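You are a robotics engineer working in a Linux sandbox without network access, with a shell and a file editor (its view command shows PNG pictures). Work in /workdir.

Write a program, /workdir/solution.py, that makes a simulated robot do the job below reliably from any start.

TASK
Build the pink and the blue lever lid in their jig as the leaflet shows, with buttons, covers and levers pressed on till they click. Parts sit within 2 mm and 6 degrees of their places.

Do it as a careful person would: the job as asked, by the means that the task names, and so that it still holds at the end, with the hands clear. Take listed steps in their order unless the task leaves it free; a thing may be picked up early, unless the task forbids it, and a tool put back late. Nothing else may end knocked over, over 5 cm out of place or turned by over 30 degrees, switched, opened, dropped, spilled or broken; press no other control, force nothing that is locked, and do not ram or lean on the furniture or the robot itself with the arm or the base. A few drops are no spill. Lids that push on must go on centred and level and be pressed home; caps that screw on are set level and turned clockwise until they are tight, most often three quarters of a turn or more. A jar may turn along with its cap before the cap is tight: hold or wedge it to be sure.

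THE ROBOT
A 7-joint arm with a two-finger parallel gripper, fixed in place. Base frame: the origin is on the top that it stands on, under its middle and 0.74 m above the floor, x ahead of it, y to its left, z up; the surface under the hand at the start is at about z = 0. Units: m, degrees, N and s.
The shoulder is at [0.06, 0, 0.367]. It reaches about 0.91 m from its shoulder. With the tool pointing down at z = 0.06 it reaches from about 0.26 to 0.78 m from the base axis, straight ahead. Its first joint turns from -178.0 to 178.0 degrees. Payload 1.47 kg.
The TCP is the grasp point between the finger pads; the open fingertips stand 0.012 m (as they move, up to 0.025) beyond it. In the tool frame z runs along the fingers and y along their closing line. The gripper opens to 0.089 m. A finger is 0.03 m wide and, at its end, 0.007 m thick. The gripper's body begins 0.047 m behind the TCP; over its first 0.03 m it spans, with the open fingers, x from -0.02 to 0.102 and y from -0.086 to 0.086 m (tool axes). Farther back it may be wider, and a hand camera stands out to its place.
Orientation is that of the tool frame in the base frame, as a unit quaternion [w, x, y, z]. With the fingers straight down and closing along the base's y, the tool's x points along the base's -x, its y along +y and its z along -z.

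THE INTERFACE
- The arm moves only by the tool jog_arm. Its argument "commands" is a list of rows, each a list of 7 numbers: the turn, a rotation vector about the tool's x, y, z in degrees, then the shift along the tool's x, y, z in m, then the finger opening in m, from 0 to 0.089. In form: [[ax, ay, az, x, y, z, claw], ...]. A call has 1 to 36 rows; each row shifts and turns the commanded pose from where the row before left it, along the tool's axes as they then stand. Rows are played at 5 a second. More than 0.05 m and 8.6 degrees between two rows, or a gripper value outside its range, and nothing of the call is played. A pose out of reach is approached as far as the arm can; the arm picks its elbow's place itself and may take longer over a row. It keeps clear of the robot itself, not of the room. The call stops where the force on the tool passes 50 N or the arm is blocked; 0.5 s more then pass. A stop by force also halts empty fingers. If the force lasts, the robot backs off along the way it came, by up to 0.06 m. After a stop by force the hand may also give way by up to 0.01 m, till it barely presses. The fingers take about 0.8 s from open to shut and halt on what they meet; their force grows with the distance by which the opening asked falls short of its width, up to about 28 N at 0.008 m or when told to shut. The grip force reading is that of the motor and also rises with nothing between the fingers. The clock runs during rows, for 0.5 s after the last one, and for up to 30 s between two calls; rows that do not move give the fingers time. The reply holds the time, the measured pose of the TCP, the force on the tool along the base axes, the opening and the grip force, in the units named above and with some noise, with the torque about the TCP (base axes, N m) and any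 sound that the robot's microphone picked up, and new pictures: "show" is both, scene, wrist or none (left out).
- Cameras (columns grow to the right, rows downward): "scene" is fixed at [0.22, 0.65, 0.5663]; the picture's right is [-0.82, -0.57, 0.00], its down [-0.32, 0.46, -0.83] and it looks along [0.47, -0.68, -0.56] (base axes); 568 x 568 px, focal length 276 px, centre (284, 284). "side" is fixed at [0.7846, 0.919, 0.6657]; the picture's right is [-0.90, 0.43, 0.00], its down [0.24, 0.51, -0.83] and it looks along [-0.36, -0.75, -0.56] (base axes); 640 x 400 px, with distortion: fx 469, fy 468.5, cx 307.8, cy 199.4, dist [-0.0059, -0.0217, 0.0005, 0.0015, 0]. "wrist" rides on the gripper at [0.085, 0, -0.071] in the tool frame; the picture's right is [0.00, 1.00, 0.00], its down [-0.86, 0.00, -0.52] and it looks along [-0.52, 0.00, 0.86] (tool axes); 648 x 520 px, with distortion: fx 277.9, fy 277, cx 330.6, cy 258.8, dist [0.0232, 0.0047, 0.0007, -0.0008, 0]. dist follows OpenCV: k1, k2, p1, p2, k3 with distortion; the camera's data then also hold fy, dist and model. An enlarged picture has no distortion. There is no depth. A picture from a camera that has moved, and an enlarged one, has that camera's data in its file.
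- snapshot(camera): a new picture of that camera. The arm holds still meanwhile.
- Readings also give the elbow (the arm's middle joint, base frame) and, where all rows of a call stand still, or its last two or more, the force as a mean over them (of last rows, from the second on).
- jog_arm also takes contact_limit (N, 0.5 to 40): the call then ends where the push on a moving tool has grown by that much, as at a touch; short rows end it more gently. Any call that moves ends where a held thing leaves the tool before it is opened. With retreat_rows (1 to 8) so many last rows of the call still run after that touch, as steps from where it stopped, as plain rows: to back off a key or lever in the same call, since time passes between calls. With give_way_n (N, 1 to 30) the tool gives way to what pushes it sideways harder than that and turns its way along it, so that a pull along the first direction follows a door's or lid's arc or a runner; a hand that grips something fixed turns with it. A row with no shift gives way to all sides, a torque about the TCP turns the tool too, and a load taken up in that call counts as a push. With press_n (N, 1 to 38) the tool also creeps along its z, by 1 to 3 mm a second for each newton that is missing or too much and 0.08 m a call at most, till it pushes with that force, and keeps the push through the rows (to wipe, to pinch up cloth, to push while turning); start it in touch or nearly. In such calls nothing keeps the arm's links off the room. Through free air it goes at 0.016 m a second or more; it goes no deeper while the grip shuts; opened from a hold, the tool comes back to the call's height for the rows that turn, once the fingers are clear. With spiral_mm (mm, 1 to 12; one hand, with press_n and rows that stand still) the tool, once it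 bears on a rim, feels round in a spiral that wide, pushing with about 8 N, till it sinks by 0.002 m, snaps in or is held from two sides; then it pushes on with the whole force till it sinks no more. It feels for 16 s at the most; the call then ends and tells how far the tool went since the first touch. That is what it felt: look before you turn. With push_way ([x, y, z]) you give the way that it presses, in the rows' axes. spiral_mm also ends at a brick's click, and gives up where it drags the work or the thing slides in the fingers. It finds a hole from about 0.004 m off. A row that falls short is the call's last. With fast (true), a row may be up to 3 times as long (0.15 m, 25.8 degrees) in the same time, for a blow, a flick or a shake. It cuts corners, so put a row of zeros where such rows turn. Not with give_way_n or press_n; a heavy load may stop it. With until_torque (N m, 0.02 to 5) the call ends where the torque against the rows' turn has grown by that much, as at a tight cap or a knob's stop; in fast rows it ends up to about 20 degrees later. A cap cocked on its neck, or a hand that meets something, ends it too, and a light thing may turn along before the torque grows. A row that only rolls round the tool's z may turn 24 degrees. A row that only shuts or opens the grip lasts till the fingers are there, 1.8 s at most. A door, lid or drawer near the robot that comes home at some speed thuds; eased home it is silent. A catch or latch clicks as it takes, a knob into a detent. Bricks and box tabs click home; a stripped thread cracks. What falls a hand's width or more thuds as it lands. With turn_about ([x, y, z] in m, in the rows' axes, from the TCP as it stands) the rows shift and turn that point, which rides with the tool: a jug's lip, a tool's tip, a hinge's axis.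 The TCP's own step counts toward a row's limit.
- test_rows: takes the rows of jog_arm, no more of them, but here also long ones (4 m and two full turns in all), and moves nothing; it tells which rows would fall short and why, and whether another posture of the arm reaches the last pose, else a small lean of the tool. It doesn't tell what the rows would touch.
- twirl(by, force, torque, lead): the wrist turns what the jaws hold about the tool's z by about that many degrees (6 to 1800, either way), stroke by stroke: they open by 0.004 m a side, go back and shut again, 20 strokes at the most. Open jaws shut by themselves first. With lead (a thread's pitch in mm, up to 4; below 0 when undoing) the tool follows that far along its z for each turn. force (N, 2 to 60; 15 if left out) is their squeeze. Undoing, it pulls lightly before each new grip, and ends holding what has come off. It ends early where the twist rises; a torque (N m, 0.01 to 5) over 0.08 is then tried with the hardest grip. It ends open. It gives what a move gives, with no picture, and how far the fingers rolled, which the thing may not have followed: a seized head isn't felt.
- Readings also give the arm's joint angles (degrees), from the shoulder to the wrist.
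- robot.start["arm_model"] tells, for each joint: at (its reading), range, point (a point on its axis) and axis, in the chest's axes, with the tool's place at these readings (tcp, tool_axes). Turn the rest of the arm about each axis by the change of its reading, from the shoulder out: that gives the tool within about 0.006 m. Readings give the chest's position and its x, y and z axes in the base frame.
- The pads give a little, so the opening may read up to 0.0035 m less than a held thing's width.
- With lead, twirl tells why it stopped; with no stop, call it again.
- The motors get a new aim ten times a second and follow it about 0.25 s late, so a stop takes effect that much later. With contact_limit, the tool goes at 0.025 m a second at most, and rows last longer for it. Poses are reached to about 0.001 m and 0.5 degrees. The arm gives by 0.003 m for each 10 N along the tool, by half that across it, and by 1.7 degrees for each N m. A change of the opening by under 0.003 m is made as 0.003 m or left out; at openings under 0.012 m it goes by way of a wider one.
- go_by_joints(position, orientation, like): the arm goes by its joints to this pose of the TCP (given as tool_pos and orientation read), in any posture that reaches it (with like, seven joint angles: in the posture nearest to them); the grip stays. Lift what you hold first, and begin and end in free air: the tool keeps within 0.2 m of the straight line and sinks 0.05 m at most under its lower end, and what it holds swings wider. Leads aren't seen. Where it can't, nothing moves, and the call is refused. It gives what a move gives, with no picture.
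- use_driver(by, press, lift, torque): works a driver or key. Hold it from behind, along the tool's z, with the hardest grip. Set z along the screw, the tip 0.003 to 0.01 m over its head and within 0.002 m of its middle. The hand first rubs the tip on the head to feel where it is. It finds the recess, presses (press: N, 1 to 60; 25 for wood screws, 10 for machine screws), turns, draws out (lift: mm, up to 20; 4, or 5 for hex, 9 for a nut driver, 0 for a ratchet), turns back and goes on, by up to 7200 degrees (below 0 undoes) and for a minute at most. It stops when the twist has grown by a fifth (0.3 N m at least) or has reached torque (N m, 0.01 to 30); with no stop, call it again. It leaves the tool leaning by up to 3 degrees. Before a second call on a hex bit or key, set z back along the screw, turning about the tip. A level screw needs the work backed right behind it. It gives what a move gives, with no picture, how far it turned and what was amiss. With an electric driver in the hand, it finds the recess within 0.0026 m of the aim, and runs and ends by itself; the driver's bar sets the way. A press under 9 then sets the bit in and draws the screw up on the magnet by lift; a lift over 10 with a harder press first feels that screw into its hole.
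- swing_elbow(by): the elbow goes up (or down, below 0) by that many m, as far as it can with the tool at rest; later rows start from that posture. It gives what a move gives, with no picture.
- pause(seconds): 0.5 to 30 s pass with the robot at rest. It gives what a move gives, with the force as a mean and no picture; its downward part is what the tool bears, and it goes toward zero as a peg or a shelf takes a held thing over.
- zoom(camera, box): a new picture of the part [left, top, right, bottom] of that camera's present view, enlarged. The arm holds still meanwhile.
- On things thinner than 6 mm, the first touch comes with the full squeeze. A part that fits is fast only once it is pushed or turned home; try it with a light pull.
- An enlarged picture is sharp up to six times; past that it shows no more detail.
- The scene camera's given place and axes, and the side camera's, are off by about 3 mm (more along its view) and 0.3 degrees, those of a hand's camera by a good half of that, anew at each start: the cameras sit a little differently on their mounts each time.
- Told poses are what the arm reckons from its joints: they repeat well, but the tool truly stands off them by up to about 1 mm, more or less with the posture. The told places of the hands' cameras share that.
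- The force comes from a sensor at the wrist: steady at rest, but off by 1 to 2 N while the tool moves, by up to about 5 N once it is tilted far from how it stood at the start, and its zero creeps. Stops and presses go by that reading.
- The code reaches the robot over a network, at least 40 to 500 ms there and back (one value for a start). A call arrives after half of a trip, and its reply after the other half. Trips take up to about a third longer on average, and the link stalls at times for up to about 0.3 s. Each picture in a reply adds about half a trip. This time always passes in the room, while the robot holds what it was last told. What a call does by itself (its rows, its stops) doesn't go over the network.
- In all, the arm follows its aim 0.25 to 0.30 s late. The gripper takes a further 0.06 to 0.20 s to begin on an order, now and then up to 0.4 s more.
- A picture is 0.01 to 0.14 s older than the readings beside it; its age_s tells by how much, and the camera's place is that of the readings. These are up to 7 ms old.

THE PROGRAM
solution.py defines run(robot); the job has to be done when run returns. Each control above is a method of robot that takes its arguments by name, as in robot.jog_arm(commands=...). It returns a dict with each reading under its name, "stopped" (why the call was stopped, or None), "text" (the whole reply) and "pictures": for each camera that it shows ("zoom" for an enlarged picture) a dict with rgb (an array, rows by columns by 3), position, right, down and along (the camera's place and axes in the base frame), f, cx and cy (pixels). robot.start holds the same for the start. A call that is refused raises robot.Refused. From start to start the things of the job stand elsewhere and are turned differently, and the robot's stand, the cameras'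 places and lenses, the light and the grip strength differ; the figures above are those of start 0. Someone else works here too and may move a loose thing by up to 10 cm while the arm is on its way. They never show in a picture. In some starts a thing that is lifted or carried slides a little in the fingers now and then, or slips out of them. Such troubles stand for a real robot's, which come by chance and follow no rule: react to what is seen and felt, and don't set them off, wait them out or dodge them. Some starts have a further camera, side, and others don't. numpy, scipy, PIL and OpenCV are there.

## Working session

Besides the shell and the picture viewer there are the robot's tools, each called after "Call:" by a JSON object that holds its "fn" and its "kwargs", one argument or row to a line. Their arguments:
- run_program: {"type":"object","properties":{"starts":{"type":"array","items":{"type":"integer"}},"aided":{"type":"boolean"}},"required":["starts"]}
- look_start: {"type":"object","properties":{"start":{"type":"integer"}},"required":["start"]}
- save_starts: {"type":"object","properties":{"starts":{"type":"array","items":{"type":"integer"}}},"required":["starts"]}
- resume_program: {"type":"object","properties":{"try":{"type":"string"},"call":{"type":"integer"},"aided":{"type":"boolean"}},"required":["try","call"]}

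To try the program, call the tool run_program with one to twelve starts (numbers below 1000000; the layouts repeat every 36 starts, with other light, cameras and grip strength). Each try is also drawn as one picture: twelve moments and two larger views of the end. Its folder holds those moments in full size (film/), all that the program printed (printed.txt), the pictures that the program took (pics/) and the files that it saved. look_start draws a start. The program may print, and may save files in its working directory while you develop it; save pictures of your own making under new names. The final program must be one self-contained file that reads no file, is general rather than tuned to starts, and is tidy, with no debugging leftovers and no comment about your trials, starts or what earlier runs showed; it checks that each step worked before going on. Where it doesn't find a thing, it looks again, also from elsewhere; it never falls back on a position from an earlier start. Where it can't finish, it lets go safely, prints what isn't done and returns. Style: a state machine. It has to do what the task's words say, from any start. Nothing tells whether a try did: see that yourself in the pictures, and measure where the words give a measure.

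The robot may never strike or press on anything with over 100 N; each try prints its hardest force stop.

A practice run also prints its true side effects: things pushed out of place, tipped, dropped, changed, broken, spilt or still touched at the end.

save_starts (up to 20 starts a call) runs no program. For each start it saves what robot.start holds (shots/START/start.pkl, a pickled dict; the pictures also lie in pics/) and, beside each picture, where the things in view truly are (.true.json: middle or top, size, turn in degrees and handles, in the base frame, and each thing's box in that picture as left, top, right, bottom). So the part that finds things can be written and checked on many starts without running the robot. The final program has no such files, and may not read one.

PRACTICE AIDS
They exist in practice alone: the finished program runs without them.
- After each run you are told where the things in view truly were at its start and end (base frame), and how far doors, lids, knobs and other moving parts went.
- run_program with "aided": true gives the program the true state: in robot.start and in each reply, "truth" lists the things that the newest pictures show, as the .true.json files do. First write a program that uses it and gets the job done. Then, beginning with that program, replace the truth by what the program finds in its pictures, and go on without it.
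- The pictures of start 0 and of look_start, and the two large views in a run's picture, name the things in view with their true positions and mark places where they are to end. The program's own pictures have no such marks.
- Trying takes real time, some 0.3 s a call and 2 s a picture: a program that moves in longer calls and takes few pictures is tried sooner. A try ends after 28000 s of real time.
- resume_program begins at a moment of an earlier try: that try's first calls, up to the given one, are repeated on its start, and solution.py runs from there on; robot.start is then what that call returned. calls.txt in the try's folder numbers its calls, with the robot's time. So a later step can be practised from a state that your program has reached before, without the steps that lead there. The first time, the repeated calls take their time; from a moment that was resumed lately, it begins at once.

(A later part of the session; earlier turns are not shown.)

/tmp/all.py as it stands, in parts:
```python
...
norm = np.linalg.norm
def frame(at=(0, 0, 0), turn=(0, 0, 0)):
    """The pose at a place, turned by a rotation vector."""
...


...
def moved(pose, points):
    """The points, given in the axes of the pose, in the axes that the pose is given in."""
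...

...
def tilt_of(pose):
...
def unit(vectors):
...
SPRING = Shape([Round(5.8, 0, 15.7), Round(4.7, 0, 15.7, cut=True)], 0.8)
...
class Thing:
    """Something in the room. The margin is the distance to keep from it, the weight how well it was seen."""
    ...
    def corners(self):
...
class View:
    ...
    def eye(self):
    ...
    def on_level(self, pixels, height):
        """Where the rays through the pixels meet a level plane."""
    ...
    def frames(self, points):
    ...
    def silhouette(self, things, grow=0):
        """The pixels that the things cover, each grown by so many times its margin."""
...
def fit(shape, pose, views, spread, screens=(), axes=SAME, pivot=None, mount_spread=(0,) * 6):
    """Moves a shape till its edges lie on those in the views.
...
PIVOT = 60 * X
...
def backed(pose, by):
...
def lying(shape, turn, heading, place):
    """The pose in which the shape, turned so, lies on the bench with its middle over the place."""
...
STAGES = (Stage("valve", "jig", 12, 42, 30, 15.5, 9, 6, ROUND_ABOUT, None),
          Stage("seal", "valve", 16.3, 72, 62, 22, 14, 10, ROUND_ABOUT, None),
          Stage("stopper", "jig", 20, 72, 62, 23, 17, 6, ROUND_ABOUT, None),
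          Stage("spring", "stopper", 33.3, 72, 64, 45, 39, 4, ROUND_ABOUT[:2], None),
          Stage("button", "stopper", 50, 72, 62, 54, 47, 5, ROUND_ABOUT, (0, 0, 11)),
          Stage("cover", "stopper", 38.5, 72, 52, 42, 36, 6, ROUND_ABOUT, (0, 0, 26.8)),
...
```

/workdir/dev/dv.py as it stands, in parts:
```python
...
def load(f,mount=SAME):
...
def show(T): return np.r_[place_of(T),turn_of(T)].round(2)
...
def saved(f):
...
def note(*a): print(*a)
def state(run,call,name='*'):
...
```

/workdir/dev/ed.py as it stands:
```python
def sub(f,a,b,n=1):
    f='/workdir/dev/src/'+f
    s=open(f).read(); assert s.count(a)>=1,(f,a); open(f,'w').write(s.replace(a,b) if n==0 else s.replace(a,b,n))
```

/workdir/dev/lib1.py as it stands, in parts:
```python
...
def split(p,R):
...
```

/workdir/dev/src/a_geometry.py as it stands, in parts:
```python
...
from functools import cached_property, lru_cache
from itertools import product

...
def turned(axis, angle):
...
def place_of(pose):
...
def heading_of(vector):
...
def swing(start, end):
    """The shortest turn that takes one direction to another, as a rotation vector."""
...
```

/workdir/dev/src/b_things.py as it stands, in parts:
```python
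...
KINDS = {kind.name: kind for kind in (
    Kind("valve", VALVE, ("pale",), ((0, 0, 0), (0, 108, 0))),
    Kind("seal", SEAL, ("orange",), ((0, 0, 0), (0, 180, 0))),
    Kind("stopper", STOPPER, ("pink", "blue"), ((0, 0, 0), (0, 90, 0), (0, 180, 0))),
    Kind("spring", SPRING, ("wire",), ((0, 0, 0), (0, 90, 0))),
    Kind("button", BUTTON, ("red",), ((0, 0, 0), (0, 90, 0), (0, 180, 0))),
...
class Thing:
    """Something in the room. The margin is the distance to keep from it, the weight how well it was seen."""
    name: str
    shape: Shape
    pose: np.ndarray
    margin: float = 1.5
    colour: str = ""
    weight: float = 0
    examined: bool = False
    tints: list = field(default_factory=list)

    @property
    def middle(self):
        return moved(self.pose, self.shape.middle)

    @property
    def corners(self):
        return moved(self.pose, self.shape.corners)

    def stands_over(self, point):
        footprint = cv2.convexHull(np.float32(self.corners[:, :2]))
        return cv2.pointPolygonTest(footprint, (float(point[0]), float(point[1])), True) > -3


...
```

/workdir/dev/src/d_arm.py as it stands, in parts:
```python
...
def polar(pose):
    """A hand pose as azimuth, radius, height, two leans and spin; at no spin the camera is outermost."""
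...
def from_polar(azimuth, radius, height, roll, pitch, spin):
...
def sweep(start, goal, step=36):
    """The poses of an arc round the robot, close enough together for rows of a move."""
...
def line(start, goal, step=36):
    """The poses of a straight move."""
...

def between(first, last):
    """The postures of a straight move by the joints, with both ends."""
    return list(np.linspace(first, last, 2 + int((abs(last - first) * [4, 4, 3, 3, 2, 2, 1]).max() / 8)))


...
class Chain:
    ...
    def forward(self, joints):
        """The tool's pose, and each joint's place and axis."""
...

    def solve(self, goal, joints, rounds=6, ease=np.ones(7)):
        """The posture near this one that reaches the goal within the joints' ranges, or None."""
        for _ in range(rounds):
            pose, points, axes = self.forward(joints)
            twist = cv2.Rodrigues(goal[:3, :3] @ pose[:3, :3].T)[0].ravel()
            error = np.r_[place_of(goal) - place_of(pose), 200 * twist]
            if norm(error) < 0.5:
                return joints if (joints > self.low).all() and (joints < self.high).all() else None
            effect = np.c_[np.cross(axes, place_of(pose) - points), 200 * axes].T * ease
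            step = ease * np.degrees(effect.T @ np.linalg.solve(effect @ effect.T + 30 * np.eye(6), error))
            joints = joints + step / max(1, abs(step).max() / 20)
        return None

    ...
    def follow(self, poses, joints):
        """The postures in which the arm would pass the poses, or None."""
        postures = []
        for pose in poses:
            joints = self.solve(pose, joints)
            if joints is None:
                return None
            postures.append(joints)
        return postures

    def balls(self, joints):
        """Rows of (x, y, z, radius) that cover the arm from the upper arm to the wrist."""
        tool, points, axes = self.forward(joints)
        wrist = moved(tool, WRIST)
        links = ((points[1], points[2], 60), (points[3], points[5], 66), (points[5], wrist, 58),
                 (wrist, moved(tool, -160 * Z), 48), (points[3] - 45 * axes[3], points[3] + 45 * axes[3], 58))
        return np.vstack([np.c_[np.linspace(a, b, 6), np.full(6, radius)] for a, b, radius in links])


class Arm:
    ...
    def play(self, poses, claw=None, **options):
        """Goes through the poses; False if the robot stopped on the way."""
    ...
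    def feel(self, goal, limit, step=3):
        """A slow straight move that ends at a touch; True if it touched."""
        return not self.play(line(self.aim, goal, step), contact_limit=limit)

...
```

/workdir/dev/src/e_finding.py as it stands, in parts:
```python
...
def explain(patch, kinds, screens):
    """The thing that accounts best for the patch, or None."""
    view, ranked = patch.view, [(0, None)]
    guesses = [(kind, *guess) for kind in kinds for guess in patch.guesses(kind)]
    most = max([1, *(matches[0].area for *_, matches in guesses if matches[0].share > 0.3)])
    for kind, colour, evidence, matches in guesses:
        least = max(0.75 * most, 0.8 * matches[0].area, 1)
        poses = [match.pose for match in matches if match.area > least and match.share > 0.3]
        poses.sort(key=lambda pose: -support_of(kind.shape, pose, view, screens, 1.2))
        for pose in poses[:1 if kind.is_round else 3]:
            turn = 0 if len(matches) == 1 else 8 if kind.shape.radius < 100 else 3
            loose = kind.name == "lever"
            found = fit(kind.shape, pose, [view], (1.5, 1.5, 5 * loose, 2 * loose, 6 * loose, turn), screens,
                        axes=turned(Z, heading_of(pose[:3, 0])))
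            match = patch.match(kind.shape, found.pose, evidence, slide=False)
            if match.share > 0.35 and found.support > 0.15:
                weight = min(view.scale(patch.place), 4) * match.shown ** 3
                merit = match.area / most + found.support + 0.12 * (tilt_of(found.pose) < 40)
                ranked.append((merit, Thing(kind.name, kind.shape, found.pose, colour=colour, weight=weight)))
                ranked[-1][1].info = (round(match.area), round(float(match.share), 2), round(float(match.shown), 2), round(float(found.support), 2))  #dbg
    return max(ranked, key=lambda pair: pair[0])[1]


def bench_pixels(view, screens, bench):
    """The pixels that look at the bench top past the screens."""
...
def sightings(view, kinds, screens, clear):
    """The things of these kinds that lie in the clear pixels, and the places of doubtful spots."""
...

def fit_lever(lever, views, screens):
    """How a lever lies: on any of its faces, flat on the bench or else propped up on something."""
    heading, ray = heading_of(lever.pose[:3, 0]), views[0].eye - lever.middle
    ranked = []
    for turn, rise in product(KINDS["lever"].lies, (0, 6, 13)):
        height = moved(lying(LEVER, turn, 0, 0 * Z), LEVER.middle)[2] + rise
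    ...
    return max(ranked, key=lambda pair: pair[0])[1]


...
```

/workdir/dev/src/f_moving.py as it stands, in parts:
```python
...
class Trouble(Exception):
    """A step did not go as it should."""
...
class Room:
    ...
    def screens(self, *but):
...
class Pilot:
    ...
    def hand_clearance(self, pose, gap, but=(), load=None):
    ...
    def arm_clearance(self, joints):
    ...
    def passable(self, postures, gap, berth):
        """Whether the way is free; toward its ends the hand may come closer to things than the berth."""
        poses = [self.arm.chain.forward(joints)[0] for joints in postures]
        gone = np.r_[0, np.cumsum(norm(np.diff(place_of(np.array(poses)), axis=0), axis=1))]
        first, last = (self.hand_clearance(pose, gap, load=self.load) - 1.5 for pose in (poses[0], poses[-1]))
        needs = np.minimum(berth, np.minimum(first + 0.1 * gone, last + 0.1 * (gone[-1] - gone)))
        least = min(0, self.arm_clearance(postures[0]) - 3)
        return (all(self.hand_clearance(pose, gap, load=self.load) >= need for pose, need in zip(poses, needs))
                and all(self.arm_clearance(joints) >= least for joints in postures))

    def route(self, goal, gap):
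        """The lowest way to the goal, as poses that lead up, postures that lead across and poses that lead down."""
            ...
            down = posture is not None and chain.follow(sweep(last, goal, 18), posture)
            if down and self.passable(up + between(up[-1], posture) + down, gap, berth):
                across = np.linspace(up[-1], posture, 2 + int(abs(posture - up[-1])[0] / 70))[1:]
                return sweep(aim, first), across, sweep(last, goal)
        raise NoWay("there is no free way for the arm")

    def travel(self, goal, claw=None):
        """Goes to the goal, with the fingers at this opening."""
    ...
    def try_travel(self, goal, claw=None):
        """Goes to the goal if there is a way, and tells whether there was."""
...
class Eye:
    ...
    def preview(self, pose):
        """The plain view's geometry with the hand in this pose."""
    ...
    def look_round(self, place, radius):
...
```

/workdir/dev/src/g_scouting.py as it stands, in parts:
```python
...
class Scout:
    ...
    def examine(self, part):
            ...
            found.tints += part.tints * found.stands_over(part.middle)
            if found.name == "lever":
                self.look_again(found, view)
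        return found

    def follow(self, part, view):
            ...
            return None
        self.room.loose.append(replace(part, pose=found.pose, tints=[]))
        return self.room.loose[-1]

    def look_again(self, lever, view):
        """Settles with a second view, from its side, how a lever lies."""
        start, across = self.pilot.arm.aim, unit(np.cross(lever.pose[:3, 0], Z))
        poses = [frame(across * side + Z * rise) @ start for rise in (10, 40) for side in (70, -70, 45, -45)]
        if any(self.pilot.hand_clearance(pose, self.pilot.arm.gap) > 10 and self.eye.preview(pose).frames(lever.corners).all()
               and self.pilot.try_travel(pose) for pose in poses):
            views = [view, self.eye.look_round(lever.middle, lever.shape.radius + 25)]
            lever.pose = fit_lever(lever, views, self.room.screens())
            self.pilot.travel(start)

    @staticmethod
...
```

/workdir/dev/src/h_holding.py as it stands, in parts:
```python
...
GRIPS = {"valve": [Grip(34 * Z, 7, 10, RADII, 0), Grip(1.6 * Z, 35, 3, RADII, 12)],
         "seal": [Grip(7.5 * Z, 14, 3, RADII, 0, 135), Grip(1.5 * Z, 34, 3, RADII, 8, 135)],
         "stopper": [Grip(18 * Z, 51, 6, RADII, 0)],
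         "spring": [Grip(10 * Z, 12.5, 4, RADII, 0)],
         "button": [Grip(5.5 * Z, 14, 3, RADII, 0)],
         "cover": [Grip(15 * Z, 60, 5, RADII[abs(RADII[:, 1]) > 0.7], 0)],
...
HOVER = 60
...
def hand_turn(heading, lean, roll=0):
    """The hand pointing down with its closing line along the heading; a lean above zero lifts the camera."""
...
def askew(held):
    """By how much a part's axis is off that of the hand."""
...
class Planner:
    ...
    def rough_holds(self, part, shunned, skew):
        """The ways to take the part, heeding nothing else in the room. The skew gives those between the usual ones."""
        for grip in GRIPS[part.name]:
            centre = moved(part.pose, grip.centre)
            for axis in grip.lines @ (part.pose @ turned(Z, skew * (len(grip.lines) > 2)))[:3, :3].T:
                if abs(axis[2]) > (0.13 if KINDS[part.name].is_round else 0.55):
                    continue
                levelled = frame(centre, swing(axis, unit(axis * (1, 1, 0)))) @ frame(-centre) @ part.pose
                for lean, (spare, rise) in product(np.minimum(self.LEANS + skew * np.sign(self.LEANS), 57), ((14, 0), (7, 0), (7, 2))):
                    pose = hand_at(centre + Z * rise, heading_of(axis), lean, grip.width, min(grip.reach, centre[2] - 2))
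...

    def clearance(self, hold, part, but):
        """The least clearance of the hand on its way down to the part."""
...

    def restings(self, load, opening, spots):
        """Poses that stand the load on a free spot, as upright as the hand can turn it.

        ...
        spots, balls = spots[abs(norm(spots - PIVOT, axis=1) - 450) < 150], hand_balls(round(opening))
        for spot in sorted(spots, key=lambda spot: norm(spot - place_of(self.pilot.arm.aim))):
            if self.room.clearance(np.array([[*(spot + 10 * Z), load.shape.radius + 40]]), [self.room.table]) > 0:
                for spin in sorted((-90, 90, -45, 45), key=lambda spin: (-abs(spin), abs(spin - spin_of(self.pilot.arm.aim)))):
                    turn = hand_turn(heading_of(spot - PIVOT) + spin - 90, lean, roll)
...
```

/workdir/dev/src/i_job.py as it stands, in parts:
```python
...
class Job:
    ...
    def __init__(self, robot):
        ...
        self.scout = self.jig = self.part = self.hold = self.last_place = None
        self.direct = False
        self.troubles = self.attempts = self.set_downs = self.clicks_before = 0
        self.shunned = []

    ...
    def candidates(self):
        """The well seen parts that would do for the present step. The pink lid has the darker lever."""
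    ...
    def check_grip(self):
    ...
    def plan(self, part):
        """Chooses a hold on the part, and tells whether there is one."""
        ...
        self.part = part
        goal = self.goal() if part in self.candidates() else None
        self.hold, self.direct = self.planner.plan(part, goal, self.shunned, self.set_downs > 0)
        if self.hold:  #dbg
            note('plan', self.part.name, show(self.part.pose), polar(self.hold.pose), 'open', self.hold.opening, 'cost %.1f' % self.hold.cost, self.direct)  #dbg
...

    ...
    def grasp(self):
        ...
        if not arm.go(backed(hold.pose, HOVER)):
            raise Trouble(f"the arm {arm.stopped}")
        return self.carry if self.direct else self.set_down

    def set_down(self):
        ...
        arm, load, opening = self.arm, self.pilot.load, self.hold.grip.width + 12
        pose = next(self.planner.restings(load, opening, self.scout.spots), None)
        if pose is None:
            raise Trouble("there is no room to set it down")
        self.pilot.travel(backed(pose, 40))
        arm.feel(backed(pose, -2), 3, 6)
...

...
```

```bash
cd /workdir/dev; cp -r src src_026; cat > e1.py <<'E'
from ed import sub
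# joint limits: a posture that is already a little past them may still be left
sub('d_arm.py','''            if norm(error) < 0.5:
                return joints if (joints > self.low).all() and (joints < self.high).all() else None''','''            if norm(error) < 0.5:
                return joints if ((joints > self.low - slack) & (joints < self.high + slack)).all() else None''')
sub('d_arm.py','''def solve(self, goal, joints, rounds=6, ease=np.ones(7)):
        """The posture near this one that reaches the goal within the joints' ranges, or None."""''','''def solve(self, goal, joints, rounds, ease=np.ones(7), slack=0):
        """The posture near this one that reaches the goal within the joints' ranges, or None."""''')
sub('d_arm.py','''        postures = []
        for pose in poses:
            joints = self.solve(pose, joints)
''','''        postures, slack = [], np.maximum(joints - self.high, self.low - joints).clip(0) + 1
        for pose in poses:
            joints = self.solve(pose, joints, 8, slack=slack)
''')
sub('d_arm.py','''    def balls(self, joints):''','''    def crossings(self, first, last):
        """Rows of postures that lead from one to another: straight by the joints, or with the hand kept to an arc."""
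        yield np.linspace(first, last, 2 + int(abs(last - first)[0] / 70))
        arc = np.linspace(polar(self.forward(first)[0]), polar(self.forward(last)[0]), 5)
        stops = [self.solve(from_polar(*place), guess, 25) for place, guess in zip(arc, np.linspace(first, last, 5))]
        if all(stop is not None for stop in stops):
            yield stops

    def balls(self, joints):''')
sub('d_arm.py','''def between(first, last):
    """The postures of a straight move by the joints, with both ends."""
    return list(np.linspace(first, last, 2 + int((abs(last - first) * [4, 4, 3, 3, 2, 2, 1]).max() / 8)))
''','''def between(*stops):
    """The postures of straight moves by the joints from stop to stop."""
    return [joints for first, last in zip(stops, stops[1:])
            for joints in np.linspace(first, last, 2 + int((abs(last - first) * [4, 4, 3, 3, 2, 2, 1]).max() / 8))]
''')
sub('f_moving.py','''            if down and self.passable(up + between(up[-1], posture) + down, gap, berth):
                across = np.linspace(up[-1], posture, 2 + int(abs(posture - up[-1])[0] / 70))[1:]
                return sweep(aim, first), across, sweep(last, goal)
''','''            for stops in chain.crossings(up[-1], posture) if down else ():
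                if self.passable(up + between(*stops) + down, gap, berth):
                    return sweep(aim, first), stops[1:], sweep(last, goal)
''')
sub('d_arm.py','''        """A slow straight move that ends at a touch; True if it touched."""
        return not self.play(line(self.aim, goal, step), contact_limit=limit)''','''        """A slow straight move, slowest toward its end, that stops at a touch; True if it touched."""
        poses = [self.aim, *line(self.aim, goal, step)]
        near = max(0, len(poses) - 1 - round(6 / step))
        return not self.play(poses[1:near + 1] + line(poses[near], goal, step / 2), contact_limit=limit)''')
# second look at parts whose way of lying is in doubt
sub('b_things.py','''    tints: list = field(default_factory=list)
''','''    tints: list = field(default_factory=list)
    rivals: list = field(default_factory=list)
''')
sub('b_things.py','''    """Something in the room. The margin is the distance to keep from it, the weight how well it was seen."""''','''    """Something in the room. The margin is the distance to keep from it, the weight how well it was seen.

    Its rivals are other ways to lie that fit the picture nearly as well.
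    """''')
sub('e_finding.py','''    return max(ranked, key=lambda pair: pair[0])[1]


def bench_pixels''','''    top, best = max(ranked, key=lambda pair: pair[0])
    for merit, thing in ranked[1:]:
        if thing.name == best.name and abs(tilt_of(thing.pose) - tilt_of(best.pose)) > 45 and merit > top - 0.3:
            best.rivals.append(thing.pose)
    return best


def bench_pixels''')
sub('e_finding.py','''def fit_lever(lever''','''def fit_lie(part, views, screens):
    """How a part lies: as it seemed to or like one of its rivals, whichever both views bear out."""
    fits = [fit(part.shape, pose, views, (1.5, 1.5, 0, 0, 0, 8), screens) for pose in (part.pose, *part.rivals)]
    note('  lies', *(f'{show(f.pose)} {f.support:.2f};' for f in fits))  #dbg
    return max(fits, key=lambda found: found.support).pose


def fit_lever(lever''')
sub('g_scouting.py','''            if found.name == "lever":
                self.look_again(found, view)''','''            if found.name == "lever" or found.rivals:
                self.look_again(found, view)''')
sub('g_scouting.py','''    def look_again(self, lever, view):
        """Settles with a second view, from its side, how a lever lies."""
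        start, across = self.pilot.arm.aim, unit(np.cross(lever.pose[:3, 0], Z))
        poses = [frame(across * side + Z * rise) @ start for rise in (10, 40) for side in (70, -70, 45, -45)]
        if any(self.pilot.hand_clearance(pose, self.pilot.arm.gap) > 10 and self.eye.preview(pose).frames(lever.corners).all()
               and self.pilot.try_travel(pose) for pose in poses):
            views = [view, self.eye.look_round(lever.middle, lever.shape.radius + 25)]
            lever.pose = fit_lever(lever, views, self.room.screens())
            self.pilot.travel(start)
''','''    def look_again(self, part, view):
        """Settles with a second view, from the side, how a part lies."""
        start, is_lever = self.pilot.arm.aim, part.name == "lever"
        across = unit(np.cross(part.pose[:3, 0], Z)) if is_lever else start[:3, 1]
        poses = [frame(across * side + Z * rise) @ start for rise in (10, 40) for side in (70, -70, 45, -45)]
        if any(self.pilot.hand_clearance(pose, self.pilot.arm.gap) > 10 and self.eye.preview(pose).frames(part.corners).all()
               and self.pilot.try_travel(pose) for pose in poses):
            views = [view, self.eye.look_round(part.middle, part.shape.radius + 25)]
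            part.pose = (fit_lever if is_lever else fit_lie)(part, views, self.room.screens())
            self.pilot.travel(start)
''')
sub('g_scouting.py','replace(part, pose=found.pose, tints=[])','replace(part, pose=found.pose, tints=[], rivals=[])')
E
python3 e1.py; cat > t21.py <<'E'
from dv import *
import re
from multiprocessing import Pool
def cases():
    for d in sorted(glob.glob('/workdir/runs/02[56]*')):
        n=None
        for l in open(d+'/log.txt'):
            if l.startswith('   view'): n=int(l.split()[1])
            for m in re.finditer(r'(\w+) \w+ \[([^]]*)\] \(([^)]*)\) w4.0',l):
                if m.group(1) not in('lever','rest'): yield d,n,m.group(1),np.array(m.group(2).split(),float)
def sight(d,n,name,p):
    view=saved(d+'/v%03d.png'%n)
    px=np.stack(np.meshgrid(*map(np.arange, view.size)), -1)
    mid=moved(frame(p[:3],p[3:]),KINDS[name].shape.middle)
    clear=~view.silhouette(view.screens,1.5)&(norm(view.on_level(px,mid[2])-mid,axis=-1)<KINDS[name].shape.radius+15)
    things=sightings(view,[KINDS[name]],[],clear)[0]
    return view,min(things,key=lambda t:norm(t.middle-mid),default=None)
def one(c):
    v,t=sight(*c)
    return c[0][-11:],c[1],c[2],t and round(tilt_of(t.pose)),t and [round(tilt_of(r)) for r in t.rivals]
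if __name__=='__main__':
    import collections
    C=collections.Counter((r[2],r[3],str(r[4])) for r in Pool(2).map(one,list(cases())))
    for k in sorted(C,key=str): print(k,C[k])
    d='/workdir/runs/026_start20'; p=np.array([354,-104,0,0,0,0.])
    for a,b in ((43,46),(47,46),(47,48),(49,50),(51,52),(54,55),(56,55)):
        v,t=sight(d,a,'spring',p); print(a,b,round(tilt_of(t.pose)),end=''); fit_lie(t,[v,saved(d+'/v%03d.png'%b)],[])
E
time python3 t21.py
```

```text
('button', 0, '[180]') 5
('button', 0, '[]') 28
('cover', 0, '[]') 3
('seal', 0, '[180]') 4
('seal', 0, '[]') 40
('spring', 0, '[90]') 15
('spring', 0, '[]') 30
('spring', 90, '[0]') 4
('spring', 90, '[]') 5
('stopper', 0, '[]') 28
('valve', 0, '[]') 26
43 46 0  lies [350.4 -99.   -0.    0.    0.    0. ] 0.21; [ 353.2 -104.1    5.8  -94.7   48.4   94.7] 0.24;
47 46 0  lies [348.  -96.5  -0.    0.    0.    0. ] 0.23; [343.7 -92.6   5.8  32.1  85.8 -32.1] 0.33;
47 48 0  lies [347.9 -96.5  -0.    0.    0.    0. ] 0.24; [343.5 -92.9   5.8  31.3  86.  -31.3] 0.31;
49 50 0  lies [348.4 -96.3  -0.    0.    0.    0. ] 0.22; [ 355.6 -103.2    5.8 -103.    39.2  103. ] 0.31;
51 52 0  lies [348.5 -96.2  -0.    0.    0.    0. ] 0.21; [ 355.6 -103.3    5.8 -102.7   39.6  102.7] 0.31;
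54 55 0  lies [347.9 -96.6  -0.    0.    0.    0. ] 0.24; [ 355.6 -103.1    5.8 -102.7   39.6  102.7] 0.34;
56 55 90  lies [ 355.5 -102.9    5.8 -103.    39.2  103. ] 0.36; [348.7 -95.6  -0.    0.    0.   -0. ] 0.24;
real	0m38.664s
user	1m3.388s
sys	0m4.276s
```

```bash
cd /workdir/dev; cat > e2.py <<'E'
from ed import sub
sub('a_geometry.py','from itertools import product','from itertools import islice, product')
sub('h_holding.py','''        for grip in GRIPS[part.name]:
            centre = moved(part.pose, grip.centre)
            for axis in grip.lines @ (part.pose @ turned(Z, skew * (len(grip.lines) > 2)))[:3, :3].T:
                if abs(axis[2]) > (0.13 if KINDS[part.name].is_round else 0.55):
                    continue
                levelled = frame(centre, swing(axis, unit(axis * (1, 1, 0)))) @ frame(-centre) @ part.pose
''','''        either_way_up = part.name == "spring" and tilt_of(part.pose) > 45
        for grip, lie in product(GRIPS[part.name], [part.pose] + either_way_up * [part.pose @ frame(2 * SPRING.middle, 180 * X)]):
            centre = moved(lie, grip.centre)
            for axis in grip.lines @ (lie @ turned(Z, skew * (len(grip.lines) > 2)))[:3, :3].T:
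                if abs(axis[2]) > (0.13 if KINDS[part.name].is_round else 0.55):
                    continue
                levelled = frame(centre, swing(axis, unit(axis * (1, 1, 0)))) @ frame(-centre) @ lie
''')
sub('h_holding.py','''    def restings(self, load, opening, spots):''','''    def resting(self, load, opening, spots, seat):
        """The pose in which to set the load down: if it may be, so that it can go straight to its seat from there."""
        poses = []
        for pose in islice(self.restings(load, opening, spots), 24):
            put = replace(load, pose=pose @ load.pose)
            if seat is None or tilt_of(put.pose) > 20:
                return pose
            put.pose = lying(put.shape, KINDS[put.name].lies[0], heading_of(put.pose[:3, 0]), put.middle)
            if self.plan(put, seat, (), True)[1]:
                return pose
            poses.append(pose)
        if not poses:
            raise Trouble("there is no room to set it down")
        return poses[0]

    def restings(self, load, opening, spots):''')
sub('h_holding.py','''        for spot in sorted(spots, key=lambda spot: norm(spot - place_of(self.pilot.arm.aim))):
            if self.room.clearance(np.array([[*(spot + 10 * Z), load.shape.radius + 40]]), [self.room.table]) > 0:
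''','''        used = []
        for spot in sorted(spots, key=lambda spot: norm(spot - place_of(self.pilot.arm.aim))):
            ball = np.array([[*(spot + 10 * Z), load.shape.radius + 40]])
            if all(norm(spot - old) > 70 for old in used) and self.room.clearance(ball, [self.room.table]) > 0:
                used.append(spot)
''')
sub('i_job.py','''        pose = next(self.planner.restings(load, opening, self.scout.spots), None)
        if pose is None:
            raise Trouble("there is no room to set it down")
''','''        pose = self.planner.resting(load, opening, self.scout.spots, self.goal() if self.is_needed else None)
''')
sub('i_job.py','''        goal = self.goal() if part in self.candidates() else None
        self.hold, self.direct = self.planner.plan(part, goal, self.shunned, self.set_downs > 0)
''','''        self.is_needed = part in self.candidates()
        goal = self.goal() if self.is_needed else None
        self.hold, self.direct = self.planner.plan(part, goal, self.shunned, self.set_downs > 0)
''')
sub('i_job.py','''        self.direct = False
''','''        self.is_needed = self.direct = False
''')
sub('i_job.py','''            raise Trouble(f"the arm {arm.stopped}")
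        return self.carry if self.direct else self.set_down''','''            raise Trouble(f"the arm {arm.stopped}")
        self.check_grip()
        return self.carry if self.direct else self.set_down''')
sub('f_moving.py','''        poses = [self.arm.chain.forward(joints)[0] for joints in postures]
        gone''','''        least = min(0, self.arm_clearance(postures[0]) - 3)
        if any(self.arm_clearance(joints) < least for joints in postures):
            return False
        poses = [self.arm.chain.forward(joints)[0] for joints in postures]
        gone''')
sub('f_moving.py','''        least = min(0, self.arm_clearance(postures[0]) - 3)
        return (all(self.hand_clearance(pose, gap, load=self.load) >= need for pose, need in zip(poses, needs))
                and all(self.arm_clearance(joints) >= least for joints in postures))''','''        return all(self.hand_clearance(pose, gap, load=self.load) >= need for pose, need in zip(poses, needs))''')
E
python3 e2.py; cat > tt.py <<'E'
from dv import *
j=state('026_start22',5,'recover')
jig=j.room.loose[0]
azimuth = heading_of(jig.middle - PIVOT)
p=frame(jig.middle + 170 * Z ) @ hand_turn(azimuth -110 - 90, 0) @ frame(-20 * X)
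t=time.time(); r=j.pilot.route(p,89); print(time.time()-t,np.round(r[1]))
j=state('026_start25',262,'grasp')
print(len(j.pilot.route(backed(j.hold.pose,HOVER),28)[0]), np.round(j.pilot.route(from_polar(0,400,300,0,0,0),28)[1]))
j=state('026_start23',373,'set_down')
for t in j.room.loose+[j.pilot.load]: t.rivals=[]
t=time.time(); p=j.planner.resting(j.pilot.load,72,j.scout.spots,j.goal()); print(time.time()-t,polar(p),show(p@j.pilot.load.pose))
E
python3 tt.py; python3 build.py
```

```text
0.5258564949035645 [[-93. -29. 101. 143.  47.  42. 107.]
 [-51.  12.  60. 144. -19.  32. 145.]
 [ -8.   8.  25. 142.  -6.  31. 126.]
 [ 23.   8.   0. 141.   0.  31. 112.]]
1 [[  0. -11.   0. 134.  -0.  58.   0.]]
3.2003440856933594 [-62.3 386.6  30.7   0.1   0.1 -45.2] [ 240.2 -341.4    0.1    0.1   -0.1 -117.4]
```

Call:
{"fn": "run_program", "kwargs": {
  "starts": [22,23,25,20]
}}

```text
start 22: the program ran to its end; ended at 305 s after 127 calls; force stops 0; side effects: none; picture: runs/027_start22/film.png
truly, at the start (base frame, m): lid valve middle [0.844, 0.113, 0.023], turned -45.0 degrees; valve seal middle [0.514, 0.427, 0.006], turned 21.0 degrees; lid stopper middle [0.593, 0.114, 0.012], turned -89.0 degrees; valve spring middle [0.564, -0.003, 0.008], turned -132.0 degrees; lid valve middle [0.375, -0.238, 0.023], turned 153.0 degrees; valve seal middle [0.231, -0.017, 0.006], turned -17.0 degrees; lid stopper middle [0.53, 0.042, 0.012], turned -33.0 degrees; valve spring middle [0.344, -0.018, 0.008], turned -21.0 degrees; valve button middle [0.483, 0.308, 0.006], turned 95.0 degrees; lid cover middle [0.738, 0.437, 0.014], turned 138.0 degrees; lid lever middle [0.658, 0.312, 0.005], turned -156.0 degrees; valve button middle [0.197, -0.101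, 0.006], turned -6.0 degrees; lid cover middle [0.462, -0.037, 0.014], turned -6.0 degrees; lid lever middle [0.331, 0.055, 0.005], turned -45.0 degrees; leaflet middle [0.664, -0.084, 0.133], turned -135.0 degrees
truly, at the end (base frame, m): lid valve middle [0.844, 0.113, 0.023], turned -45.0 degrees; valve seal middle [0.514, 0.427, 0.006], turned 21.0 degrees; lid stopper middle [0.593, 0.114, 0.012], turned -89.0 degrees; valve spring middle [0.564, -0.003, 0.008], turned -132.0 degrees; lid valve middle [0.481, 0.176, 0.035], turned -151.0 degrees; valve seal middle [0.231, -0.017, 0.006], turned -17.0 degrees; lid stopper middle [0.53, 0.042, 0.012], turned -33.0 degrees; valve spring middle [0.344, -0.018, 0.008], turned -21.0 degrees; valve button middle [0.483, 0.308, 0.006], turned 95.0 degrees; lid cover middle [0.738, 0.437, 0.014], turned 138.0 degrees; lid lever middle [0.658, 0.312, 0.005], turned -156.0 degrees; valve button middle [0.197, -0.101, 0.006], turned -6.0 degrees; lid cover middle [0.462, -0.037, 0.014], turned -6.0 degrees; lid lever middle [0.331, 0.055, 0.005], turned -45.0 degrees; leaflet middle [0.664, -0.084, 0.133], turned -135.0 degrees
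valve of the blue lid: the hand cannot get at it
valve of the blue lid: the hand cannot get at it
valve of the blue lid: the hand cannot get at it
valve of the blue lid: the hand cannot get at it
valve of the blue lid: the hand cannot get at it
valve of the blue lid: the hand cannot get at it
valve of the blue lid: the hand cannot get at it
Not done: valve of the blue lid, seal of the pink lid, seal of the blue lid, stopper of the pink lid, stopper of the blue lid, spring of the pink lid, spring of the blue lid, button of the pink lid, button of the blue lid, cover of the pink lid, cover of the blue lid, lever of the pink lid, lever of the blue lid

start 23: the program crashed; ended at 453 s after 232 calls; force stops 0; side effects: none; picture: runs/027_start23/film.png
truly, at the start (base frame, m): lid valve middle [0.505, 0.128, 0.023], turned 26.0 degrees; valve seal middle [0.416, 0.317, 0.006], turned 9.0 degrees; lid stopper middle [0.414, 0.197, 0.012], turned -63.0 degrees; valve spring middle [0.594, 0.085, 0.008], turned -151.0 degrees; lid valve middle [0.3, -0.065, 0.023], turned -110.0 degrees; valve seal middle [0.286, -0.156, 0.006], turned -88.0 degrees; lid stopper middle [0.385, -0.038, 0.012], turned -59.0 degrees; valve spring middle [0.243, -0.099, 0.008], turned 173.0 degrees; valve button middle [0.632, 0.227, 0.006], turned -70.0 degrees; lid cover middle [0.449, 0.018, 0.014], turned -132.0 degrees; lid lever middle [0.361, 0.025, 0.005], turned -127.0 degrees; valve button middle [0.21, -0.375, 0.006], turned 122.0 degrees; lid cover middle [0.184, -0.196, 0.014], turned 69.0 degrees; lid lever middle [0.169, -0.11, 0.005], turned -121.0 degrees; leaflet middle [0.492, -0.172, 0.133], turned -136.0 degrees
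truly, at the end (base frame, m): lid valve middle [0.226, -0.007, 0.035], turned 0.0 degrees; valve seal middle [0.227, -0.007, 0.022], turned -34.0 degrees; lid stopper middle [0.304, 0.071, 0.032], turned -78.0 degrees; valve spring middle [0.594, 0.085, 0.008], turned -151.0 degrees; lid valve middle [0.304, 0.071, 0.035], turned -74.0 degrees; valve seal middle [0.304, 0.071, 0.022], turned -31.0 degrees; lid stopper middle [0.227, -0.007, 0.032], turned -58.0 degrees; valve spring middle [0.243, -0.099, 0.008], turned 173.0 degrees; valve button middle [0.632, 0.227, 0.006], turned -70.0 degrees; lid cover middle [0.449, 0.018, 0.014], turned -132.0 degrees; lid lever middle [0.361, 0.025, 0.005], turned -127.0 degrees; valve button middle [0.21, -0.375, 0.006], turned 122.0 degrees; lid cover middle [0.184, -0.196, 0.014], turned 69.0 degrees; lid lever middle [0.169, -0.11, 0.005], turned -121.0 degrees; leaflet middle [0.492, -0.172, 0.133], turned -136.0 degrees
Traceback (most recent call last):
  File "solution.py", line 1934, in run
    job=Job(Counted(robot)); job.run(job.find_bench)
                             ~~~~~~~^^^^^^^^^^^^^^^^
  File "solution.py", line 1523, in run
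    state = state()
  File "solution.py", line 1633, in choose
    if any(self.plan(part) for part in parts):
       ~~~^^^^^^^^^^^^^^^^^^^^^^^^^^^^^^^^^^^
  File "solution.py", line 1633, in <genexpr>
    if any(self.plan(part) for part in parts):
           ~~~~~~~~~^^^^^^
  File "solution.py", line 1651, in plan
    self.hold, self.direct = self.planner.plan(part, goal, self.shunned, self.set_downs > 0)
                             ~~~~~~~~~~~~~~~~~^^^^^^^^^^^^^^^^^^^^^^^^^^^^^^^^^^^^^^^^^^^^^^
  File "solution.py", line 1414, in plan
    for hold in self.holds(part, shunned):
                ~~~~~~~~~~^^^^^^^^^^^^^^^
  File "solution.py", line 1384, in holds
    rough, waiting = sorted(self.rough_holds(part, shunned, skew), key=lambda hold: -hold.cost), []
                     ~~~~~~^^^^^^^^^^^^^^^^^^^^^^^^^^^^^^^^^^^^^^^^^^^^^^^^^^^^^^^^^^^^^^^^^^^^
  File "solution.py", line 1353, in rough_holds
    for grip, lie in product(GRIPS[part.name], [part.pose] + either_way_up * [part.pose @ frame(2 * SPRING.middle, 180 * X)]):
                                                             ~~~~~~~~~~~~~~^~~~~~~~~~~~~~~~~~~~~~~~~~~~~~~~~~~~~~~~~~~~~~~~~
TypeError: can't multiply sequence by non-int of type 'numpy.bool'

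start 25: the program crashed; ended at 344 s after 172 calls; force stops 0; side effects: none; picture: runs/027_start25/film.png
truly, at the start (base frame, m): lid valve middle [0.543, 0.263, 0.023], turned -163.0 degrees; valve seal middle [0.514, 0.005, 0.006], turned 139.0 degrees; lid stopper middle [0.432, -0.11, 0.012], turned -120.0 degrees; valve spring middle [0.833, 0.085, 0.008], turned -44.0 degrees; lid valve middle [0.228, 0.013, 0.023], turned 55.0 degrees; valve seal middle [0.28, -0.196, 0.006], turned 50.0 degrees; lid stopper middle [0.355, -0.152, 0.012], turned -68.0 degrees; valve spring middle [0.355, -0.234, 0.008], turned 3.0 degrees; valve button middle [0.507, -0.05, 0.006], turned 78.0 degrees; lid cover middle [0.491, 0.174, 0.014], turned -128.0 degrees; lid lever middle [0.488, 0.044, 0.006], turned 133.0 degrees; valve button middle [0.228, -0.054, 0.006], turned -4.0 degrees; lid cover middle [0.206, -0.219, 0.014], turned 49.0 degrees; lid lever middle [0.245, -0.391, 0.005], turned 137.0 degrees; leaflet middle [0.605, -0.218, 0.133], turned -135.0 degrees
truly, at the end (base frame, m): lid valve middle [0.332, -0.042, 0.035], turned 162.0 degrees; valve seal middle [0.41, 0.034, 0.022], turned 144.0 degrees; lid stopper middle [0.411, 0.035, 0.032], turned -95.0 degrees; valve spring middle [0.833, 0.085, 0.008], turned -44.0 degrees; lid valve middle [0.41, 0.035, 0.035], turned 57.0 degrees; valve seal middle [0.333, -0.042, 0.022], turned 84.0 degrees; lid stopper middle [0.333, -0.043, 0.032], turned -53.0 degrees; valve button middle [0.507, -0.05, 0.006], turned 78.0 degrees; lid cover middle [0.491, 0.174, 0.014], turned -128.0 degrees; lid lever middle [0.487, 0.048, 0.005], turned 137.0 degrees; valve button middle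 [0.228, -0.054, 0.006], turned -4.0 degrees; lid cover middle [0.206, -0.219, 0.014], turned 49.0 degrees; lid lever middle [0.245, -0.391, 0.005], turned 137.0 degrees; leaflet middle [0.605, -0.218, 0.133], turned -135.0 degrees
Traceback (most recent call last):
  File "solution.py", line 1934, in run
    job=Job(Counted(robot)); job.run(job.find_bench)
                             ~~~~~~~^^^^^^^^^^^^^^^^
  File "solution.py", line 1523, in run
    state = state()
  File "solution.py", line 1633, in choose
    if any(self.plan(part) for part in parts):
       ~~~^^^^^^^^^^^^^^^^^^^^^^^^^^^^^^^^^^^
  File "solution.py", line 1633, in <genexpr>
    if any(self.plan(part) for part in parts):
           ~~~~~~~~~^^^^^^
  File "solution.py", line 1651, in plan
    self.hold, self.direct = self.planner.plan(part, goal, self.shunned, self.set_downs > 0)
                             ~~~~~~~~~~~~~~~~~^^^^^^^^^^^^^^^^^^^^^^^^^^^^^^^^^^^^^^^^^^^^^^
  File "solution.py", line 1414, in plan
    for hold in self.holds(part, shunned):
                ~~~~~~~~~~^^^^^^^^^^^^^^^
  File "solution.py", line 1384, in holds
    rough, waiting = sorted(self.rough_holds(part, shunned, skew), key=lambda hold: -hold.cost), []
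                     ~~~~~~^^^^^^^^^^^^^^^^^^^^^^^^^^^^^^^^^^^^^^^^^^^^^^^^^^^^^^^^^^^^^^^^^^^^
  File "solution.py", line 1353, in rough_holds
    for grip, lie in product(GRIPS[part.name], [part.pose] + either_way_up * [part.pose @ frame(2 * SPRING.middle, 180 * X)]):
                                                             ~~~~~~~~~~~~~~^~~~~~~~~~~~~~~~~~~~~~~~~~~~~~~~~~~~~~~~~~~~~~~~~
TypeError: can't multiply sequence by non-int of type 'numpy.bool'

start 20: the program crashed; ended at 305 s after 184 calls; force stops 0; side effects: none; picture: runs/027_start20/film.png
truly, at the start (base frame, m): lid valve middle [0.749, 0.262, 0.023], turned -123.0 degrees; valve seal middle [0.455, 0.161, 0.006], turned -52.0 degrees; lid stopper middle [0.198, 0.183, 0.012], turned 169.0 degrees; valve spring middle [0.373, 0.322, 0.008], turned 35.0 degrees; lid valve middle [0.273, -0.148, 0.023], turned -75.0 degrees; valve seal middle [0.138, -0.169, 0.006], turned 28.0 degrees; lid stopper middle [0.372, -0.03, 0.012], turned -57.0 degrees; valve spring middle [0.257, -0.091, 0.008], turned 113.0 degrees; valve button middle [0.534, 0.089, 0.006], turned 165.0 degrees; lid cover middle [0.504, 0.386, 0.014], turned 13.0 degrees; lid lever middle [0.671, 0.132, 0.005], turned -168.0 degrees; valve button middle [0.295, -0.274, 0.006], turned -118.0 degrees; lid cover middle [0.134, -0.344, 0.014], turned -2.0 degrees; lid lever middle [0.19, -0.266, 0.006], turned 142.0 degrees; leaflet middle [0.519, -0.142, 0.133], turned -133.0 degrees
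truly, at the end (base frame, m): lid valve middle [0.262, 0.028, 0.035], turned -84.0 degrees; valve seal middle [0.34, 0.107, 0.022], turned -56.0 degrees; lid stopper middle [0.34, 0.106, 0.032], turned 134.0 degrees; valve spring middle [0.373, 0.322, 0.008], turned 35.0 degrees; lid valve middle [0.34, 0.106, 0.035], turned -24.0 degrees; valve seal middle [0.263, 0.028, 0.022], turned 102.0 degrees; lid stopper middle [0.262, 0.028, 0.032], turned -32.0 degrees; valve spring middle [0.257, -0.091, 0.008], turned 113.0 degrees; valve button middle [0.534, 0.089, 0.006], turned 165.0 degrees; lid cover middle [0.504, 0.386, 0.014], turned 13.0 degrees; lid lever middle [0.671, 0.132, 0.005], turned -168.0 degrees; valve button middle [0.295, -0.274, 0.006], turned -118.0 degrees; lid cover middle [0.134, -0.344, 0.014], turned -2.0 degrees; lid lever middle [0.19, -0.266, 0.006], turned 142.0 degrees; leaflet middle [0.519, -0.142, 0.133], turned -133.0 degrees
Traceback (most recent call last):
  File "solution.py", line 1934, in run
    job=Job(Counted(robot)); job.run(job.find_bench)
                             ~~~~~~~^^^^^^^^^^^^^^^^
  File "solution.py", line 1523, in run
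    state = state()
  File "solution.py", line 1633, in choose
    if any(self.plan(part) for part in parts):
       ~~~^^^^^^^^^^^^^^^^^^^^^^^^^^^^^^^^^^^
  File "solution.py", line 1633, in <genexpr>
    if any(self.plan(part) for part in parts):
           ~~~~~~~~~^^^^^^
  File "solution.py", line 1651, in plan
    self.hold, self.direct = self.planner.plan(part, goal, self.shunned, self.set_downs > 0)
                             ~~~~~~~~~~~~~~~~~^^^^^^^^^^^^^^^^^^^^^^^^^^^^^^^^^^^^^^^^^^^^^^
  File "solution.py", line 1414, in plan
    for hold in self.holds(part, shunned):
                ~~~~~~~~~~^^^^^^^^^^^^^^^
  File "solution.py", line 1384, in holds
    rough, waiting = sorted(self.rough_holds(part, shunned, skew), key=lambda hold: -hold.cost), []
                     ~~~~~~^^^^^^^^^^^^^^^^^^^^^^^^^^^^^^^^^^^^^^^^^^^^^^^^^^^^^^^^^^^^^^^^^^^^
  File "solution.py", line 1353, in rough_holds
    for grip, lie in product(GRIPS[part.name], [part.pose] + either_way_up * [part.pose @ frame(2 * SPRING.middle, 180 * X)]):
                                                             ~~~~~~~~~~~~~~^~~~~~~~~~~~~~~~~~~~~~~~~~~~~~~~~~~~~~~~~~~~~~~~~
TypeError: can't multiply sequence by non-int of type 'numpy.bool'
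```

```bash
cd /workdir/dev; cat > e3.py <<'E'
from ed import sub
sub('h_holding.py','''        either_way_up = part.name == "spring" and tilt_of(part.pose) > 45
        for grip, lie in product(GRIPS[part.name], [part.pose] + either_way_up * [part.pose @ frame(2 * SPRING.middle, 180 * X)]):
''','''        lies = [part.pose]
        if part.name == "spring" and tilt_of(part.pose) > 45:  # either of its ends may become its top
            lies.append(part.pose @ frame(2 * SPRING.middle, 180 * X))
        for grip, lie in product(GRIPS[part.name], lies):
''')
E
python3 e3.py; cat > smoke.py <<'E'
from dv import *
j=state('026_start24',150,'insert')
j.pilot.load=None
for t in j.room.loose: t.rivals=[]
for name,kind in KINDS.items():
    if name=='rest': continue
    for lie in kind.lies:
        t=time.time()
        part=Thing(name,kind.shape,lying(kind.shape,lie,40,np.array([420,250,0.])))
        j.room.loose=[part]
        stage=[s for s in STAGES if s.part==name][0]
        seat=frame(place_of(j.jig.pose@frame(55*X))+Z*stage.seat,Z*(heading_of(j.jig.pose[:3,0])-90))
        hold,direct=j.planner.plan(part,seat,[],False)
        out=''
        if hold:
            load=replace(part,pose=hold.held); j.room.loose=[]
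            pose=j.planner.resting(load,hold.grip.width+12,j.scout.spots,seat)
            put=replace(load,pose=pose@load.pose)
            out='lean %.0f askew %.0f grip %d -> lean %.0f tilt %.0f drop %.1f'%(np.degrees(np.arcsin(hold.pose[2,0])),askew(hold.held),[g is hold.grip for g in GRIPS[name]].index(True),np.degrees(np.arcsin(pose[2,0])),tilt_of(put.pose),put.corners[:,2].min())
        print(name,lie,direct,out,'%.1f s'%(time.time()-t))
E
python3 smoke.py; grep -n "STATE\|seen\|plan\|TROUB" ../runs/027_start22/log.txt | sed -n '/choose valve blue/,$p' | head -14 | cut -c1-220; ls ../runs/027_start22/st | sed -n '12,24p' | tr '\n' ' '
```

```text
valve (0, 0, 0) True lean 0 askew 0 grip 0 -> lean 0 tilt 0 drop 0.0 0.5 s
valve (0, 108, 0) False lean -28 askew 80 grip 0 -> lean 55 tilt 25 drop -0.0 0.3 s
seal (0, 0, 0) True lean 0 askew 0 grip 0 -> lean 0 tilt 0 drop 0.0 0.5 s
seal (0, 180, 0) False lean 56 askew 124 grip 1 -> lean -50 tilt 74 drop 30.7 2.2 s
stopper (0, 0, 0) True lean 0 askew 0 grip 0 -> lean 0 tilt 0 drop -0.0 0.4 s
stopper (0, 90, 0) False lean -28 askew 62 grip 0 -> lean 55 tilt 7 drop 0.5 0.6 s
stopper (0, 180, 0) False lean 56 askew 124 grip 0 -> lean -50 tilt 74 drop 20.5 7.6 s
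spring (0, 0, 0) True lean 0 askew 0 grip 0 -> lean 0 tilt 0 drop -0.0 0.4 s
spring (0, 90, 0) False lean 40 askew 50 grip 0 -> lean -33 tilt 17 drop 6.5 0.7 s
button (0, 0, 0) True lean 0 askew 0 grip 0 -> lean 0 tilt 0 drop 0.0 0.4 s
button (0, 90, 0) False lean -28 askew 62 grip 0 -> lean 55 tilt 7 drop 17.6 0.6 s
button (0, 180, 0) False lean 56 askew 124 grip 0 -> lean -50 tilt 74 drop 38.8 6.9 s
cover (0, 0, 0) True lean 0 askew 0 grip 0 -> lean 0 tilt 0 drop 0.0 0.2 s
cover (0, -90, 0) False lean 50 askew 40 grip 0 -> lean -33 tilt 7 drop 0.0 2.2 s
cover (0, 180, 0) False lean 50 askew 130 grip 0 -> lean -50 tilt 80 drop 17.3 4.1 s
lever (0, -5, 0) True lean 0 askew 5 grip 0 -> lean -5 tilt 0 drop 0.0 0.1 s
lever (90, 0, 0) False lean 0 askew 90 grip 1 -> lean 0 tilt 50 drop 1.2 0.2 s
lever (-90, 0, 0) False lean 0 askew 90 grip 1 -> lean 0 tilt 50 drop 1.2 0.2 s
lever (179.7, 0, -10) False lean 50 askew 130 grip 3 -> lean -50 tilt 80 drop 41.2 0.6 s
117:STATE choose valve blue 163 s call 80
118:STATE inspect valve blue 165 s call 80
123:  seen valve pale [844. 112.   0.   0.   0.   0.] (1037, 0.96, 1.0, 0.69) w4.0; doubts
124:STATE choose valve blue 172 s call 84
125:TROUBLE the hand cannot get at it
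126:STATE recover valve blue 175 s call 84
128:STATE choose valve blue 177 s call 85
132:  seen stopper pink [593.2 113.1   0.    0.    0.    0. ] (2493, 0.99, 1.0, 0.64) w1.5 (old); rest black [754.  248.    0.    0.    0.  -45.2] (1743, 0.93, 1.0, 0.48) w1.8; stopper blue [529.5  40.5   0.    0.    0. 
133:STATE inspect valve blue 189 s call 88
137:  seen valve pale [844.1 111.6   0.    0.    0.    0. ] (1040, 0.96, 1.0, 0.68) w4.0; doubts
138:STATE choose valve blue 196 s call 91
139:TROUBLE the hand cannot get at it
140:STATE recover valve blue 199 s call 91
142:STATE choose valve blue 201 s call 92
080_inspect.pkl 080_next_step.pkl 084_choose.pkl 084_recover.pkl 085_choose.pkl 088_inspect.pkl 091_choose.pkl 091_recover.pkl 092_choose.pkl 095_inspect.pkl 098_choose.pkl 098_recover.pkl 099_choose.pkl 
```

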